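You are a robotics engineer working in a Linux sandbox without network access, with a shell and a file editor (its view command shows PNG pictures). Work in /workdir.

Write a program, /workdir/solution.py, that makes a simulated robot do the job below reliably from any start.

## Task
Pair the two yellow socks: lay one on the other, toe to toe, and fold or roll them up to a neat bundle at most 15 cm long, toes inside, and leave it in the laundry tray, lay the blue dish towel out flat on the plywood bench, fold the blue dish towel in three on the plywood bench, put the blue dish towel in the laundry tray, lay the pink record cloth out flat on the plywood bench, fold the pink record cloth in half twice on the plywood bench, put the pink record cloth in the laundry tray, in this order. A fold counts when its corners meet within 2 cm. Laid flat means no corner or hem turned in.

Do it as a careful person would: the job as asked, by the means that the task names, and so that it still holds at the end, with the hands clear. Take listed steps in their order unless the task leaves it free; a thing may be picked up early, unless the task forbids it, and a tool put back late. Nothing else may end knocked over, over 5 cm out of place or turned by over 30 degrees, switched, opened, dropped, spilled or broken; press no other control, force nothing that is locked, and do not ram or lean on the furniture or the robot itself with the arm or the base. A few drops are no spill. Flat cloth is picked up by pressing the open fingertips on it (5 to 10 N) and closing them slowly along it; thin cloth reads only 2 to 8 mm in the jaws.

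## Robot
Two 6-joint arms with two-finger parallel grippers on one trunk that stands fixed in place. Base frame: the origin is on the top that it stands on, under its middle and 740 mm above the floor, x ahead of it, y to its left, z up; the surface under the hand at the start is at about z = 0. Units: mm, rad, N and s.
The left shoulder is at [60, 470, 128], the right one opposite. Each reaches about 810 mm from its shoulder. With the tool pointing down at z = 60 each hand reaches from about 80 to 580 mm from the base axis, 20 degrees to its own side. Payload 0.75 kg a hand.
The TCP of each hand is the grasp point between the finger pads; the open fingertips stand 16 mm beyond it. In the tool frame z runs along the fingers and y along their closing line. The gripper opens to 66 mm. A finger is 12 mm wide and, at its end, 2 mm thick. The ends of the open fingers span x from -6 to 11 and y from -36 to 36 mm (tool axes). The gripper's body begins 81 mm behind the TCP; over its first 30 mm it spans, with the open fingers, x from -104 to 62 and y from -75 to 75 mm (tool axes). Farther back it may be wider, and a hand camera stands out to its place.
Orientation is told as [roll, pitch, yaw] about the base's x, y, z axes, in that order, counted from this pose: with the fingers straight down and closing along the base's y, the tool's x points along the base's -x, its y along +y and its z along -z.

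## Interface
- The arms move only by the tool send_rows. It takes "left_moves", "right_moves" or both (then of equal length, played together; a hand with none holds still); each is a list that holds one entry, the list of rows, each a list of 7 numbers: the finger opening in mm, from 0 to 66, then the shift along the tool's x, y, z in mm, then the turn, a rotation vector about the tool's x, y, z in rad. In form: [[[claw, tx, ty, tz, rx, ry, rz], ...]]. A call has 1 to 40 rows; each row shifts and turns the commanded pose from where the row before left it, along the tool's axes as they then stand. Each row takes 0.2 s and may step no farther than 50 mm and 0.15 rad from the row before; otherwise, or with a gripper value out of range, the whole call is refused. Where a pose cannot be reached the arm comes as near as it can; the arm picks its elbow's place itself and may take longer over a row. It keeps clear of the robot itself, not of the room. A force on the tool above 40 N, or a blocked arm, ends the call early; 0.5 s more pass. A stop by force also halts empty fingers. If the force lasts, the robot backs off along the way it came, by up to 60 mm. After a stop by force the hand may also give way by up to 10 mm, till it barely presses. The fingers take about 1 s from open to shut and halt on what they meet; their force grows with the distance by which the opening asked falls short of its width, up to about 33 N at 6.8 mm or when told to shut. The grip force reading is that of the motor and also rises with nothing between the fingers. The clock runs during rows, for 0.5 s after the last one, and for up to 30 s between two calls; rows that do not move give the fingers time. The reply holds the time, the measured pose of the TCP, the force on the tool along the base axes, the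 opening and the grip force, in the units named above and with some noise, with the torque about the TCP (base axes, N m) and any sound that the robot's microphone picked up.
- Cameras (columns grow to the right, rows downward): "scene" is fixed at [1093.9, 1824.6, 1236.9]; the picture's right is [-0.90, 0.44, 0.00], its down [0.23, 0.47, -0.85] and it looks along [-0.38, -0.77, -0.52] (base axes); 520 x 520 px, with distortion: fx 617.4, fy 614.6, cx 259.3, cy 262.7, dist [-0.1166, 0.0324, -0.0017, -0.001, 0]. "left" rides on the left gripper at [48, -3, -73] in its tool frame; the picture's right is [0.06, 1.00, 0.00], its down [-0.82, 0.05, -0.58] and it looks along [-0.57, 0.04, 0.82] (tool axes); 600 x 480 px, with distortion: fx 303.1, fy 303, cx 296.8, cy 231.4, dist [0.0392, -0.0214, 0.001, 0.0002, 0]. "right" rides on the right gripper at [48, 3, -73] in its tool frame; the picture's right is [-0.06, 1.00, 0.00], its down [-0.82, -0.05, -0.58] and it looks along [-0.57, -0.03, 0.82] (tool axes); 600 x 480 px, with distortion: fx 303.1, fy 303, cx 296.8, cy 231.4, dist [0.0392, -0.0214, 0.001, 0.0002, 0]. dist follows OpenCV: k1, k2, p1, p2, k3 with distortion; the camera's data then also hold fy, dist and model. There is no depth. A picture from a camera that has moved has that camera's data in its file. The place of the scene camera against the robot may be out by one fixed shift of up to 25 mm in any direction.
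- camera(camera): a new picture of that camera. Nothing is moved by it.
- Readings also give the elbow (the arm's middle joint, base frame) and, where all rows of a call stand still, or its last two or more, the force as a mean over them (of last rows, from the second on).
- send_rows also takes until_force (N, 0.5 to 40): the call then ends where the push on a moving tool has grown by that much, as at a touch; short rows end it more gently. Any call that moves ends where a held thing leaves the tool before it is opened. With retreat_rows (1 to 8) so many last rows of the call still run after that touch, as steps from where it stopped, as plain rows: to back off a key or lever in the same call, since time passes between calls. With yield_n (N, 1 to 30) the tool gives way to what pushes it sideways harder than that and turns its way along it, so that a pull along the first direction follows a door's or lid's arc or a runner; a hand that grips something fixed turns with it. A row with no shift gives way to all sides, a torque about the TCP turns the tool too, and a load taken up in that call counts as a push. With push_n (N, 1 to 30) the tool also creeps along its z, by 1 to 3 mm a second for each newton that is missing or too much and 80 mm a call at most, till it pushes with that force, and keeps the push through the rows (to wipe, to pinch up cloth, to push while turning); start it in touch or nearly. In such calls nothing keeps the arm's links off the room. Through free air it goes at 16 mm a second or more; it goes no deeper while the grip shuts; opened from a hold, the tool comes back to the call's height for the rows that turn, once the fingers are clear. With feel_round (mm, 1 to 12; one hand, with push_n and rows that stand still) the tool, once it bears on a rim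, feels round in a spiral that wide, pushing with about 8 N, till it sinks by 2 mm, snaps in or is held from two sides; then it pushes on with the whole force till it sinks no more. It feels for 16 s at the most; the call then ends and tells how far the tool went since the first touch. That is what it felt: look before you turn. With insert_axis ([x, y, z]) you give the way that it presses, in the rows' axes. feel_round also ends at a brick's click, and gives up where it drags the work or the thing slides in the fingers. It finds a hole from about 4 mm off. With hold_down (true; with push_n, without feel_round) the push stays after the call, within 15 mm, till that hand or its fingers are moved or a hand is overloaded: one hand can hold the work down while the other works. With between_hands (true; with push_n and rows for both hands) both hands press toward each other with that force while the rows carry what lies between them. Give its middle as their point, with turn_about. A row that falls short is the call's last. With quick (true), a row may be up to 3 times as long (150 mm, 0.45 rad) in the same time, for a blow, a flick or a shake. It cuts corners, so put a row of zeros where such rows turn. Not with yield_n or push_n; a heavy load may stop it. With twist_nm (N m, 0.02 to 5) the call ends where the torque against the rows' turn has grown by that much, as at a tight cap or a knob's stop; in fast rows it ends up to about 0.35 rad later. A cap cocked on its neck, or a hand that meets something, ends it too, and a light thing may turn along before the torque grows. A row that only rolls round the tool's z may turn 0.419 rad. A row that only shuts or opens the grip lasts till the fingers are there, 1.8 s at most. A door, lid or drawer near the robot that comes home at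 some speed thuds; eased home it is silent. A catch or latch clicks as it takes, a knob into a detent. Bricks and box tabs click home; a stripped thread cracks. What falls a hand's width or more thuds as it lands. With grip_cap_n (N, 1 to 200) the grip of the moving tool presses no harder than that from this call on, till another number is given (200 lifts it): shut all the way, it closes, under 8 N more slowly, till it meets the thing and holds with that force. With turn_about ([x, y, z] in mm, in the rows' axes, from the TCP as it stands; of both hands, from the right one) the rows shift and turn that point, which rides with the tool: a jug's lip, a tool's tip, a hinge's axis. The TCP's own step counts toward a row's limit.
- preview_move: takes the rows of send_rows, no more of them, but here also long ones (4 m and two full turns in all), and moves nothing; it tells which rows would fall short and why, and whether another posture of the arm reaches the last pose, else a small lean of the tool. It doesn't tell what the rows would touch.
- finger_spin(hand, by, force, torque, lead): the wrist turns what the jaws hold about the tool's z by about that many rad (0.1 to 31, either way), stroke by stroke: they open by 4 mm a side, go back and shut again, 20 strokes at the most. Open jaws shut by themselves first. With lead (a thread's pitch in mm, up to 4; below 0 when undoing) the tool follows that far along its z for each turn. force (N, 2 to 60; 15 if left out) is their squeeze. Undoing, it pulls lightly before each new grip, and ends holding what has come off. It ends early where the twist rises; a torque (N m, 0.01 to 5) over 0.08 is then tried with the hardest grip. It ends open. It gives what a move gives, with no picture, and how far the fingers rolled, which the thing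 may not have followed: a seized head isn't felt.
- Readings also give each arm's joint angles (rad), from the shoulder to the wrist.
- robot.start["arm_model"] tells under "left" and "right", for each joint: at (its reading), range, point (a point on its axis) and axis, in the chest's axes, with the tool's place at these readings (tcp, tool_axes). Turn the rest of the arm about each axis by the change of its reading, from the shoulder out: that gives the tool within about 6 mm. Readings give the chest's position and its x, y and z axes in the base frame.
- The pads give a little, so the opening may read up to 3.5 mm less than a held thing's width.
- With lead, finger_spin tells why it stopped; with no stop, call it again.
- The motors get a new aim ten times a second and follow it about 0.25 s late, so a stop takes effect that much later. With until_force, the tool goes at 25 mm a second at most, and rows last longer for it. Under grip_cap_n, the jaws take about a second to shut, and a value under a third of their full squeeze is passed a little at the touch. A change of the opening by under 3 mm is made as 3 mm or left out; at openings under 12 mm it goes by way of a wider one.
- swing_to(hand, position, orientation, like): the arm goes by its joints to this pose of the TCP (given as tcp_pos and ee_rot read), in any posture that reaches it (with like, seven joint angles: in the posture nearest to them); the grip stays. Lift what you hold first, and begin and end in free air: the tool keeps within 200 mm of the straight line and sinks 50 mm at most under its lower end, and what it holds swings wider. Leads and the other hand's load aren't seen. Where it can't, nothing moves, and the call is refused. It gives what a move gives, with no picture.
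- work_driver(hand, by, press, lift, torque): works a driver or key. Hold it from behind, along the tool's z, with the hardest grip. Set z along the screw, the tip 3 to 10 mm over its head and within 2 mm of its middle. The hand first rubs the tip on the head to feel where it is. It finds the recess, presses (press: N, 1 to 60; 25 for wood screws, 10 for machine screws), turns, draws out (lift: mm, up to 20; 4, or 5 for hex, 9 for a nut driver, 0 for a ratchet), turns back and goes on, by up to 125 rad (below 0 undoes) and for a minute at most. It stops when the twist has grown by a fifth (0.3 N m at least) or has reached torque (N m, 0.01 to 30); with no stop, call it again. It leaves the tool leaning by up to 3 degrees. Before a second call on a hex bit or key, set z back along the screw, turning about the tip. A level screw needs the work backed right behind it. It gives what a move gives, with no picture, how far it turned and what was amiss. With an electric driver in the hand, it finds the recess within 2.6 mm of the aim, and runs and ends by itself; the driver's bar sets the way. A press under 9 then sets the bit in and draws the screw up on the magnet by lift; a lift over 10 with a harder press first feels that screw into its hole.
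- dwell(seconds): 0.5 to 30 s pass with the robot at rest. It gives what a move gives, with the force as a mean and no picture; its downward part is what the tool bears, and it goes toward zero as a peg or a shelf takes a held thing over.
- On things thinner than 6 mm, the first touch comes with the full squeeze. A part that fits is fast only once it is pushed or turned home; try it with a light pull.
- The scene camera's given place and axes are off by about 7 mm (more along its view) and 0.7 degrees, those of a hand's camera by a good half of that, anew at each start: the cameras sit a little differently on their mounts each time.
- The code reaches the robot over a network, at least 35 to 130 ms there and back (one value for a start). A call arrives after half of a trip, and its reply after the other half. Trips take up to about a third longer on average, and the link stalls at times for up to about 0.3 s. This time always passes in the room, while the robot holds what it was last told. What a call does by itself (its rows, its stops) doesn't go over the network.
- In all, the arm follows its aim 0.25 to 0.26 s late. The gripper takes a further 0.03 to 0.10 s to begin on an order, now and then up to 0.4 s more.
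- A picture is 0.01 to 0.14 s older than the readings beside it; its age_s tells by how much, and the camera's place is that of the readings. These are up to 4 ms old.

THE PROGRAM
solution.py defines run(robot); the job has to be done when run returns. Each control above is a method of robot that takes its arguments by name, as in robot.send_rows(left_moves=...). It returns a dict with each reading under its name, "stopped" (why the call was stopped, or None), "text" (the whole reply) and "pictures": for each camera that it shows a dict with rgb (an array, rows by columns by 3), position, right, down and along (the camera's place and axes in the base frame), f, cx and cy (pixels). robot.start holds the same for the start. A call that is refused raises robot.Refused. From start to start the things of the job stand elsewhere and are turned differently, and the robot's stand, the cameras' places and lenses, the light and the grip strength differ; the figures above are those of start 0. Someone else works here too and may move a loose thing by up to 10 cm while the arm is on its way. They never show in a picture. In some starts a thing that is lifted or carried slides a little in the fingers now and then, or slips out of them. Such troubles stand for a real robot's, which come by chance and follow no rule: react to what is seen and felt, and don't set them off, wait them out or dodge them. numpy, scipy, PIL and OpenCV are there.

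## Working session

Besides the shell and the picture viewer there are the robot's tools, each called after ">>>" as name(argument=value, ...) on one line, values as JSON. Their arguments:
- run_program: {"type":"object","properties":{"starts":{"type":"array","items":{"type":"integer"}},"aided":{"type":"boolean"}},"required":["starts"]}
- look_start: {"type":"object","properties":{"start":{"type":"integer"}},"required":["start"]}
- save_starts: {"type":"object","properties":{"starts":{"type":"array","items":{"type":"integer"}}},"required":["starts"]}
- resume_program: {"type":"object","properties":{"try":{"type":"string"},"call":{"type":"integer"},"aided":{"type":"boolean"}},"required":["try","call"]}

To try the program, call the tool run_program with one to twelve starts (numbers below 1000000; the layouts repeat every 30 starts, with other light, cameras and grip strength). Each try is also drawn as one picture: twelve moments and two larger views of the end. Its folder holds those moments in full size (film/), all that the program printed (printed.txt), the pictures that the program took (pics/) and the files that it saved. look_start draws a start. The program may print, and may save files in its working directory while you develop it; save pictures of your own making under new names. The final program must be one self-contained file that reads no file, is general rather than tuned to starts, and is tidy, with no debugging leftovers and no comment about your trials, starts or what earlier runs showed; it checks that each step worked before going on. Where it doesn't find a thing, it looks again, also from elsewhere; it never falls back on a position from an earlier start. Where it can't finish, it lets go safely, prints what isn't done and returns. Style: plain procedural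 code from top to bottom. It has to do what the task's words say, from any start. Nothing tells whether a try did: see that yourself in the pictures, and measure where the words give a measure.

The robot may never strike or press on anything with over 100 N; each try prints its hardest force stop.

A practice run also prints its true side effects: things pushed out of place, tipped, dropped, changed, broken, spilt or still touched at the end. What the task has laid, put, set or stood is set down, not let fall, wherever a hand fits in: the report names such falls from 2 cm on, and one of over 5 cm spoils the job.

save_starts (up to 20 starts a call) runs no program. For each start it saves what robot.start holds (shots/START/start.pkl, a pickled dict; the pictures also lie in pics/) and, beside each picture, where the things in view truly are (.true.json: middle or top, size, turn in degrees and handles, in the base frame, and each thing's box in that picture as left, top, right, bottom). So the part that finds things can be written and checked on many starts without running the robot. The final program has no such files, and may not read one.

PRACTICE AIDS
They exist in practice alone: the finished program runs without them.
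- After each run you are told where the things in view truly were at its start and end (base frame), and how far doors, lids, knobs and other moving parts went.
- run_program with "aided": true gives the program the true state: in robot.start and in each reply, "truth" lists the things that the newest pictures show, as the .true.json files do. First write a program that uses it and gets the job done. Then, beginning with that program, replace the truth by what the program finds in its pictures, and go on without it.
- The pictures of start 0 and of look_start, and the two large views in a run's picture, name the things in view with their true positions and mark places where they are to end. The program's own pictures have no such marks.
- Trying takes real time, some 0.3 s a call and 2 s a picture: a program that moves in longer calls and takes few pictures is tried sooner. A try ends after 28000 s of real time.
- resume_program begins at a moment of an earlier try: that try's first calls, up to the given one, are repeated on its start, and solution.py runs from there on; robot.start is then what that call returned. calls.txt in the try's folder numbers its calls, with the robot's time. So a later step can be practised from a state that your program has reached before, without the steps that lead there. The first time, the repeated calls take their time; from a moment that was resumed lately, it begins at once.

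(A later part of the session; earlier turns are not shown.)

```bash
cd /workdir/runs; for r in 021_start7 022_start16 022_start19 022_start9 022_start21; do echo == $r; grep -B1 -A16 -m1 "RES fold" $r/log.txt | grep -E "RES (flatten|fold|pinch|down|unstroked|flat)|drift" | sed 's/sides.*view/view/; s/lean=[^]]*]//g' | cut -c1-200;  grep -m1 "RES unstroked sides" $r/log.txt | sed 's/sides.*view/view/'; grep -B3 -m1 "RES fold" $r/log.txt | grep "RES flatten"; done; grep -h "RES flatten" 017_start7/log.txt | sed -n 5,7p
```

```text
== 021_start7
RES fold [[447.0, 194.0], [476.0, -67.0], [194.0, 160.0], [218.0, -103.0]]
    drift left [-2.  0.] 0.98
    drift right [0. 0.] 0.99
RES pinch 52 {'left': 'err=[-1.  0.] z=4 F=7.6 -> 1.5/15.2 off=[-5.  3.] ', 'right': 'err=[-1. -1.] z=2 F=11.4 -> 1.7/18.3 off=[-5. -1.] '}
RES down {'left': array([1., 1., 4.]), 'right': array([1., 0., 3.])}
RES unstroked view 7 t 187.2 [[203, 169, 7], [224, -84, 8], [222, -100, 1], [193, 151, 1]] open 0.51 top 16.0
== 022_start16
RES flat? [[255.0, 261.0], [261.0, 258.0]] 10.9 []
RES fold [[437.0, 176.0], [420.0, -81.0], [177.0, 190.0], [166.0, -70.0]]
    drift left [2. 0.] 0.99
    drift right [-4.  0.] 0.99
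RES pinch 52 {'left': 'err=[3. 1.] z=7 F=15.5 -> 2.0/24.6 off=[1. 3.] ', 'right': 'err=[ 1. -2.] z=-0 F=9.7 -> 1.8/19.0 off=[ 1. -2.] '}
RES down {'left': array([ 1., -1.,  8.]), 'right': array([ 2.,  2., -1.])}
RES unstroked view 42 t 343.7 [[183, 196, 2], [171, -65, 5], [197, -55, 22], [203, 166, 22]] open 0.51 top 22.0
RES flatten 10 share 1.01 view 38 t 324.0 [[167, 190, 5], [171, -68, 6], [427, -71, 1], [425, 175, 9]] open 0.98 top 11.0
== 022_start19
RES flat? [[244.0, 257.0], [261.0, 266.0]] 15.4 []
RES fold [[450.0, 192.0], [427.0, -73.0], [193.0, 192.0], [184.0, -69.0]]
    drift left [2. 0.] 0.99
    drift right [ 0. -2.] 0.99
RES pinch 52 {'left': 'err=[-1.  1.] z=3 F=9.3 -> 2.1/10.7 off=[-4.  3.] ', 'right': 'err=[ 0. -3.] z=3 F=9.7 -> 2.1/3.8 off=[-1. -7.] '}
RES down {'left': array([1., 1., 0.]), 'right': array([ 2., -1.,  2.])}
RES unstroked view 50 t 387.7 [[248, 195, 7], [232, -63, 3], [198, -74, 1], [199, 186, 4]] open 0.51 top 19.0
RES flatten 12 share 0.99 view 46 t 367.9 [[454, 188, 1], [423, -64, 1], [190, -69, 1], [203, 188, 7]] open 0.96 top 17.0
== 022_start9
RES flat? [[407.0, 404.0], [274.0, 271.0]] 9.0 []
RES fold [[152.0, -111.0], [177.0, 162.0], [558.0, -136.0], [579.0, 134.0]]
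    drift left [-2.  0.] 0.99
    drift right [-2.  2.] 0.99
RES pinch 52 {'left': 'err=[1. 3.] z=2 F=12.5 -> 2.5/13.7 off=[-0.  3.] ', 'right': 'err=[ 3. -0.] z=2 F=12.7 -> 2.4/19.7 off=[ 4. -6.] '}
RES down {'left': array([ 0., -0.,  2.]), 'right': array([0., 1., 2.])}
RES unstroked view 73 t 446.1 [[415, -125, 13], [416, 145, 17], [571, 144, 5], [555, -124, 1]] open 0.67 top 18.0
RES flatten 8 share 1.00 view 69 t 427.4 [[149, -108, 1], [168, 161, 1], [570, 145, 5], [558, -121, 1]] open 0.99 top 12.0
== 022_start21
RES flat? [[409.0, 405.0], [268.0, 273.0]] 12.2 []
RES fold [[163.0, -117.0], [167.0, 151.0], [572.0, -112.0], [572.0, 160.0]]
    drift left [0. 2.] 0.99
    drift right [-4.  2.] 1.0
RES pinch 52 {'left': 'err=[-0.  1.] z=0 F=7.0 -> 2.2/7.5 off=[2. 4.] ', 'right': 'err=[ 3. -2.] z=3 F=9.4 -> 2.6/15.7 off=[ 3. -6.] '}
RES down {'left': array([ 2., -1., -1.]), 'right': array([2., 1., 5.])}
RES unstroked view 58 t 398.5 [[556, 171, 1], [562, -105, 4], [435, -109, 11], [412, 146, 2]] open 0.65 top 18.0
RES flatten 11 share 0.99 view 54 t 381.8 [[571, 166, 1], [574, -111, 3], [162, -116, 10], [165, 137, 21]] open 1.0 top 21.0
RES flatten 4 share 1.01 view 17 t 165.9 [[441, 189, 1], [475, -61, 8], [219, -99, 1], [196, 154, 1]] open 0.96 top 11.0
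RES flatten 0 share 0.31 view 35 t 269.1 [[592, 224, 1], [671, 256, 1], [565, 288, 5], [562, 313, 7]] open 0.29 top 65.0
RES flatten 1 share 0.52 view 39 t 305.4 [[356, 43, 1], [243, 52, 1], [339, -122, 1], [306, -187, 1]] open 0.51 top 33.0
```

```bash
cd /workdir/dev; wc -l *.py | tail -60; cat a_arm.py b_cam.py
```

```text
   139 b_cam.py
   196 b_cam2.py
    94 ba.py
    37 base0.py
    98 base1.py
    16 build.py
   443 c_hand.py
    68 cal2.py
   204 d_see.py
    50 dry.py
   212 e_cloth.py
   237 f_sock.py
    23 g_run.py
    11 mont.py
    25 mos.py
    27 off.py
   157 old_c_hand.py
   839 old_x4_solution.py
    26 ov.py
     9 ov2.py
     6 pk.py
    28 r1.py
    24 r2.py
    20 r3.py
    16 seq.py
    23 t1.py
    10 t10.py
    20 t11.py
    22 t12.py
    12 t13.py
    19 t14.py
    12 t15.py
    17 t16.py
    15 t17.py
    16 t18.py
    16 t19.py
    18 t2.py
    11 t20.py
    41 t21.py
    13 t3.py
    18 t4.py
    33 t5.py
    12 t6.py
    15 t7.py
    16 t8.py
    18 t9.py
    23 tips.py
    22 views.py
    29 x1.py
    39 x2.py
   104 x3.py
   151 x4.py
    19 x5.py
    10 x6.py
     8 x7.py
     8 x8.py
    26 x9.py
    40 x_common.py
    32 z_dev.py
  4147 total
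from itertools import permutations

import numpy as np
import cv2
from scipy import ndimage
from scipy.spatial.transform import Rotation

# ---------------------------------------------------------------- the arms

HANDS = ('left', 'right')
SIDE = {'left': 1.0, 'right': -1.0}
UPPER_ARM, ELBOW_BEND, FOREARM, HAND = 305.94, 0.1974, 300.0, 199.7
DOWN = np.diag([-1.0, 1.0, -1.0])
TIP = np.array([3.0, 0.0, 16.0])
OPEN = 66.0

S = {}


class GiveUp(Exception):
    """A step cannot be finished."""


def vec(*values):
    return np.array(values, float)


def norm(v):
    return float(np.linalg.norm(v))


def unit(v):
    return np.asarray(v, float) / (norm(v) + 1e-9)


def heading(angle):
    return vec(np.cos(angle), np.sin(angle))


def angle_of(v):
    return float(np.arctan2(v[1], v[0]))


def across(v):
    return vec(-v[1], v[0])


def cross(a, b):
    return a[..., 0] * b[..., 1] - a[..., 1] * b[..., 0]


def wrap(angle):
    return (angle + np.pi) % (2 * np.pi) - np.pi


def turned(v, angle):
    return rot_z(angle)[:2, :2] @ v


def rot_z(a):
    c, s = np.cos(a), np.sin(a)
    return np.array([[c, -s, 0], [s, c, 0], [0, 0, 1.0]])


def rot_y(a):
    c, s = np.cos(a), np.sin(a)
    return np.array([[c, 0, s], [0, 1.0, 0], [-s, 0, c]])


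def rot_vec(v):
    return cv2.Rodrigues(np.asarray(v, float))[0]


def forward(hand, q):
    """Place and axes of the TCP for six joint angles."""
    turn = rot_z(q[0])
    fore = turn @ rot_y(q[1] + q[2])
    axes = fore @ rot_z(q[3]) @ rot_y(q[4]) @ rot_z(q[5])
    upper = (turn @ rot_y(q[1] + ELBOW_BEND))[:, 2]
    return S['shoulder'][hand] + UPPER_ARM * upper + FOREARM * fore[:, 2] + HAND * axes[:, 2], axes


def inverse(hand, tcp, axes):
    """Joint angles for a TCP pose, or None where the wrist is out of reach."""
    w = tcp - HAND * axes[:, 2] - S['shoulder'][hand]
    d = norm(w)
    if not 100 < d < UPPER_ARM + FOREARM - 2:
        return None
    turn, slope = np.arctan2(w[1], w[0]), np.arctan2(np.hypot(w[0], w[1]), w[2])
    lift = slope - np.arccos((UPPER_ARM ** 2 + d * d - FOREARM ** 2) / (2 * UPPER_ARM * d)) - ELBOW_BEND
    fore = slope + np.arccos((FOREARM ** 2 + d * d - UPPER_ARM ** 2) / (2 * FOREARM * d))
    m = (rot_z(turn) @ rot_y(fore)).T @ axes
    return vec(turn, lift, fore - lift, np.arctan2(m[1, 2], m[0, 2]),
               np.arccos(np.clip(m[2, 2], -1, 1)), np.arctan2(m[2, 1], -m[2, 0]))


def joint_readings(hand):
    q = np.array(S['last'][hand + '_joint angles'], float)[[0, 1, 3, 4, 5, 6]]
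    q[[0, 3, 5]] *= -SIDE[hand]
    return q


def read_pose(hand):
    last = S['last']
    return vec(*last[hand + '_tcp_pos']), Rotation.from_euler('xyz', last[hand + '_ee_rot']).as_matrix() @ DOWN


# A pose is [x, y, z, yaw, lean x, lean y]: where the fingertips are, which way the hand's camera
# faces, and how far (rad) the fingers tilt from straight down toward +x and +y.

def pose(xy, z, yaw, lean=(0, 0)):
    return vec(xy[0], xy[1], z, yaw, lean[0], lean[1])


def raised(p, z):
    return pose(p, z, p[3], p[4:])


def shifted(p, by):
    return pose(p[:2] + by, p[2], p[3], p[4:])


def frame_of(p):
    axes = rot_vec([p[5], -p[4], 0]) @ rot_z(p[3]) @ DOWN
    return p[:3] - axes @ TIP, axes


def backed(p, by):
    """A pose drawn back along the fingers."""
    return p - np.r_[by * frame_of(p)[1][:, 2], 0, 0, 0]


def pose_of(hand, tcp, axes):
    z = axes[:, 2]
    lean = unit(z[:2]) * np.arccos(np.clip(-z[2], -1, 1))
    level = rot_vec([lean[1], -lean[0], 0]).T @ axes
    tip = tcp + axes @ TIP
    out = bearing(hand, tip)
    return pose(tip, tip[2], out + wrap(angle_of(-level[:, 0]) - out), lean)


def bearing(hand, xy):
    """The direction from a hand's shoulder to a place."""
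    return angle_of(np.asarray(xy[:2]) - S['shoulder'][hand][:2])


def distance(hand, xy):
    return norm(np.asarray(xy[:2]) - S['shoulder'][hand][:2])


def motor_angles(hand, p):
    """What the motors must read for the fingertips to be truly at a pose; None if they cannot."""
    q = inverse(hand, *frame_of(p))
    if q is None:
        return None
    q = q - S['error'][hand][:6]
    fits = -1.7 < q[1] < 1.2 and 0.45 < q[2] < 3.0 and abs(q[3]) < 1.6 and 0.15 < q[4] < 2.16 and abs(q[5]) < 3.02
    return q if fits else None


def within_reach(hand, p, way, most=1.5):
    """The pose with as little further lean along `way` as brings it in reach, or None."""
    for extra in np.arange(0, most, 0.03):
        trial = p + np.r_[0, 0, 0, 0, way * extra]
        if motor_angles(hand, trial) is not None:
            return trial
    return None


def where(hand):
    """The true pose of the fingertips, from the motors and the calibration."""
    return pose_of(hand, *forward(hand, joint_readings(hand) + S['error'][hand][:6]))


def motor_frame(hand, p):
    """What the TCP must read for the fingertips to be at a pose, leaning more or turning less if need be; else None."""
    out = bearing(hand, p)
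    for way in (1, -1):
        for limit in (2.9, 2.6, 2.3):
            near = within_reach(hand, pose(p, p[2], out + np.clip(p[3] - out, -limit, limit), p[4:]), way * heading(out))
            if near is not None:
                return forward(hand, motor_angles(hand, near))
    return None


def step_between(a, b):
    return np.r_[a[1].T @ (b[0] - a[0]), cv2.Rodrigues(a[1].T @ b[1])[0].ravel()]


def split(a, b, parts):
    """The step from one frame to another, as so many rows."""
    turn = step_between(a, b)[3:] / parts
    frames = [(a[0] + (b[0] - a[0]) * k / parts, a[1] @ rot_vec(turn * k)) for k in range(parts + 1)]
    return [step_between(u, v) for u, v in zip(frames, frames[1:])]


def move(*legs, **options):
    """Plays legs one after the other; returns False if they are out of reach or the robot stopped on the way.

    A leg is a dict: under a hand's name its next pose, 'grip' the openings by hand,
    'speed' in mm/s and 'rows' the least number of rows.
    """
    hands = [h for h in HANDS if any(h in leg or h in leg.get('grip', {}) for leg in legs)]
    if any(leg.get('speed', 0) > 245 for leg in legs):
        options['quick'] = True
    longest, widest = (148, 0.44) if 'quick' in options else (49, 0.147)
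    rows = {h: [] for h in hands}
    aim, sent, grip = dict(S['aim']), dict(S['sent']), dict(S['grip'])
    for leg in legs:
        goal = {h: leg.get(h, aim[h]) for h in hands}
        opening = {h: leg.get('grip', {}).get(h, grip[h]) for h in hands}
        way = max(norm(goal[h][:3] - aim[h][:3]) for h in hands)
        turn = max(norm(goal[h][3:] - aim[h][3:]) for h in hands)
        count = int(max(leg.get('rows', 1), np.ceil(way / (0.2 * leg.get('speed', 230))), np.ceil(1.1 * turn / widest)))
        for share in np.arange(1, count + 1) / count:
            frame = {h: motor_frame(h, aim[h] + share * (goal[h] - aim[h])) if h in leg else sent[h] for h in hands}
            if None in frame.values():
                log('RES unreachable', aim, goal)  #DEV
                return False
            steps = [step_between(sent[h], frame[h]) for h in hands]
            parts = 1 + int(max(max(norm(s[:3]) / longest, norm(s[3:]) / widest) for s in steps))
            for h in hands:
                width = grip[h] + share * (opening[h] - grip[h])
                rows[h] += [np.round(np.r_[width, s], 6).tolist() for s in split(sent[h], frame[h], parts)]
                sent[h] = frame[h]
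        aim.update(goal)
        grip.update(opening)
    for first in range(0, len(rows[hands[0]]), 40):
        S['last'] = S['robot'].send_rows(**{h + '_moves': [rows[h][first:first + 40]] for h in hands}, **options)
        trace_move(hands, sent, len(rows[hands[0]]))  #DEV
        if S['last']['stopped'] or 'out of reach' in S['last']['text']:
            for h in hands:
                take_stock(h, 0 in (S['grip'][h], grip[h]))
            return False
    S['aim'], S['sent'], S['grip'] = aim, sent, grip
    return True


def take_stock(hand, told_to_shut=False):
    """Starts the bookkeeping of commands anew from the readings."""
    S['aim'][hand], S['sent'][hand] = where(hand), read_pose(hand)
    opening = S['last'][hand + '_opening']
    S['grip'][hand] = 0.0 if told_to_shut and opening < 24 else float(np.clip(opening, 0.1, OPEN))


def begin(robot):
    S.clear()
    S.update(robot=robot, last=robot.start, aim={}, sent={}, grip={}, doubted=False,
             floor={h: 2.0 for h in HANDS}, error={h: np.zeros(12) for h in HANDS})
    chest = vec(*robot.start['chest position'])
    S['shoulder'] = {h: chest + robot.start['arm_model'][h]['point'][1] for h in HANDS}
    for hand in HANDS:
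        take_stock(hand)


# ---------------------------------------------------------------- the hand cameras

FINGER_CORNERS = np.array([[8.1, -33.5, 16], [8.1, 33.5, 16]])
FINGER_OUTLINES = [[[0, 212], [200, 150], [212, 210], [100, 480], [0, 480]],
                   [[600, 212], [380, 150], [368, 210], [465, 480], [600, 480]]]


def snap(hand):
    """A picture from a hand, with the joint angles and the camera's mount."""
    data = S['robot'].camera(camera=hand)
    trace_snap(hand, data)  #DEV
    data = data['pictures'][hand]
    tcp, axes = read_pose(hand)
    q = inverse(hand, tcp, axes)
    return dict(hand=hand, rgb=np.array(data['rgb']), q=joint_readings(hand) if q is None else q,
                lens=np.array([[data['f'], 0, data['cx']], [0, data['fy'], data['cy']], [0, 0, 1]]),
                dist=np.array(data['dist'], float), seat=axes.T @ (vec(*data['position']) - tcp),
                facing=axes.T @ np.array([data['right'], data['down'], data['along']], float).T)


def camera_pose(pic, error=None):
    """True place and axes of a picture's camera. The error: six joint offsets, mount shift, mount turn."""
    error = S['error'][pic['hand']] if error is None else error
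    tcp, axes = forward(pic['hand'], pic['q'] + error[:6])
    return tcp + axes @ (pic['seat'] + error[6:9]), axes @ rot_vec(error[9:]) @ pic['facing']


def rays(pic, pixels):
    flat = cv2.undistortPoints(np.asarray(pixels, float).reshape(-1, 1, 2), pic['lens'], pic['dist'])[:, 0]
    flat = np.c_[flat, np.ones(len(flat))]
    return flat / np.linalg.norm(flat, axis=1)[:, None]


def project(pic, points):
    """Pixels of points in the base frame; far outside the picture for points that are not in view."""
    place, axes = camera_pose(pic)
    local = (np.asarray(points, np.float32) - place.astype(np.float32)) @ axes.astype(np.float32)
    depth = np.maximum(local[..., 2], 1)
    x, y = local[..., 0] / depth, local[..., 1] / depth
    k1, k2, p1, p2, k3 = (float(v) for v in pic['dist'])
    r = np.minimum(x * x + y * y, 2.5)
    gain = 1 + r * (k1 + r * (k2 + r * k3))
    u = (x * gain + 2 * p1 * x * y + p2 * (r + 2 * x * x)) * float(pic['lens'][0, 0]) + float(pic['lens'][0, 2])
    v = (y * gain + 2 * p2 * x * y + p1 * (r + 2 * y * y)) * float(pic['lens'][1, 1]) + float(pic['lens'][1, 2])
    return np.where(r < 2.5, u, -99).astype(np.float32), np.where(r < 2.5, v, -99).astype(np.float32)


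def find_fingers(pics):
    """The corners of the open fingertips, and the pixels that the fingers leave free."""
    grey = np.sort([cv2.GaussianBlur(cv2.cvtColor(p['rgb'], cv2.COLOR_RGB2GRAY), (0, 0), 0.7) for p in pics], 0)[-2]
    free = np.full(grey.shape, 255, np.uint8)
    corners = []
    for sign, left, outline in ((1, 140, FINGER_OUTLINES[0]), (-1, 350, FINGER_OUTLINES[1])):
        window = grey[140:240, left:left + 100]
        y, x = np.nonzero(window < cv2.threshold(window, 0, 255, cv2.THRESH_OTSU)[0])
        best = np.argsort(sign * x - 1.5 * y)[-3:]
        corners.append([x[best].mean() + left, y[best].mean() + 140])
        cv2.fillPoly(free, [np.array(outline)], 0)
    return np.array(corners), free


def matched_rays(pics):
    """Pairs of rays to the same feature, for every two pictures."""
    sift = cv2.SIFT_create(1000, contrastThreshold=0.02)
    found = []
    for pic in pics:
        grey = (255 * (cv2.cvtColor(pic['rgb'], cv2.COLOR_RGB2GRAY) / 255) ** 0.6).astype(np.uint8)
        keys, marks = sift.detectAndCompute(cv2.GaussianBlur(grey, (0, 0), 0.6), S['free'][pic['hand']])
        found.append((rays(pic, [k.pt for k in keys]), np.sqrt(marks / marks.sum(1)[:, None])) if len(keys) > 9 else None)
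    pairs = []
    for i, a in enumerate(found):
        for j, b in enumerate(found[:i]):
            if a is None or b is None:
                continue
            likeness = a[1] @ b[1].T
            best = likeness.argmax(1)
            top = 1 - np.partition(likeness, -2, axis=1)[:, -2:]
            good = np.nonzero((top[:, 1] < 0.6 * top[:, 0]) & (likeness.argmax(0)[best] == np.arange(len(best))))[0]
            if len(good) >= 5:
                good = good[::1 + len(good) // 50]
                pairs.append((i, j, a[0][good], b[0][best[good]]))
    return pairs


def calibrate(pics):
    """Finds the joint offsets and camera mounts under which the pictures agree with each other."""
    corners = {}
    S['free'] = {}
    for hand in HANDS:
        corners[hand], S['free'][hand] = find_fingers([p for p in pics if p['hand'] == hand])
    pairs = matched_rays(pics)
    spread = np.r_[np.tile([0.01, 0.005, 0.005, 0.035, 0.03, 0.045] + [4] * 3 + [0.005] * 3, 2), [0.004] * 6 * len(pics)]
    x = np.zeros(len(spread))
    for sweep in range(12):
        scale = max(0.7, 12 * 0.65 ** sweep)
        normal, slope = np.diag(1 / spread ** 2), x / spread ** 2
        cameras, chains = [], []
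        for i, pic in enumerate(pics):
            first, own = 12 * HANDS.index(pic['hand']), slice(24 + 6 * i, 30 + 6 * i)
            error = x[first:first + 12] + np.r_[x[own], np.zeros(6)]
            place, axes = camera_pose(pic, error)
            chain = np.zeros((6, len(x)))
            for k, nudge in enumerate(np.eye(12) * 1e-5):
                moved, tilted = camera_pose(pic, error + nudge)
                chain[:, first + k] = np.r_[moved - place, (tilted @ axes.T)[[2, 0, 1], [1, 2, 0]]] / 1e-5
            chain[:, own] = chain[:, first:first + 6]
            cameras.append((place, axes))
            chains.append(chain)
        for i, j, a, b in pairs:
            a, b, base = a @ cameras[i][1].T, b @ cameras[j][1].T, cameras[j][0] - cameras[i][0]
            way = unit(base)
            na, nb = np.cross(way, a), np.cross(b, way)
            size = np.sqrt((na * na + nb * nb).sum(1) + 1e-9)[:, None] / pics[i]['lens'][0, 0]
            skew = np.cross(a, b) / size
            miss = skew @ way
            shift = (skew - miss[:, None] * way) / norm(base)
            part = np.c_[-shift, np.cross(a, nb) / size, shift, np.cross(b, na) / size]
            weight = 1 / (scale * (1 + (miss / scale) ** 2)) ** 2
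            chain = np.vstack([chains[i], chains[j]])
            normal += chain.T @ (part.T @ (part * weight[:, None])) @ chain
            slope += chain.T @ (part.T @ (weight * miss))
        for n, hand in enumerate(HANDS):
            pic, mount = next(p for p in pics if p['hand'] == hand), slice(12 * n + 6, 12 * n + 12)
            miss = finger_miss(pic, corners[hand], x[mount])
            part = np.array([finger_miss(pic, corners[hand], x[mount] + d) - miss for d in np.eye(6) * 1e-5]).T / 1e-5
            normal[mount, mount] += part.T @ part
            slope[mount] += part.T @ miss
        x -= np.linalg.solve(normal, slope)
    for n, hand in enumerate(HANDS):
        S['error'][hand] = x[12 * n:12 * n + 12]
        S['aim'][hand] = where(hand)


def finger_miss(pic, corners, mount):
    seen = rays(pic, corners)
    due = (FINGER_CORNERS - pic['seat'] - mount[:3]) @ rot_vec(mount[3:]) @ pic['facing']
    return (due[:, :2] / due[:, 2:] - seen[:, :2] / seen[:, 2:]).ravel() * 200
```

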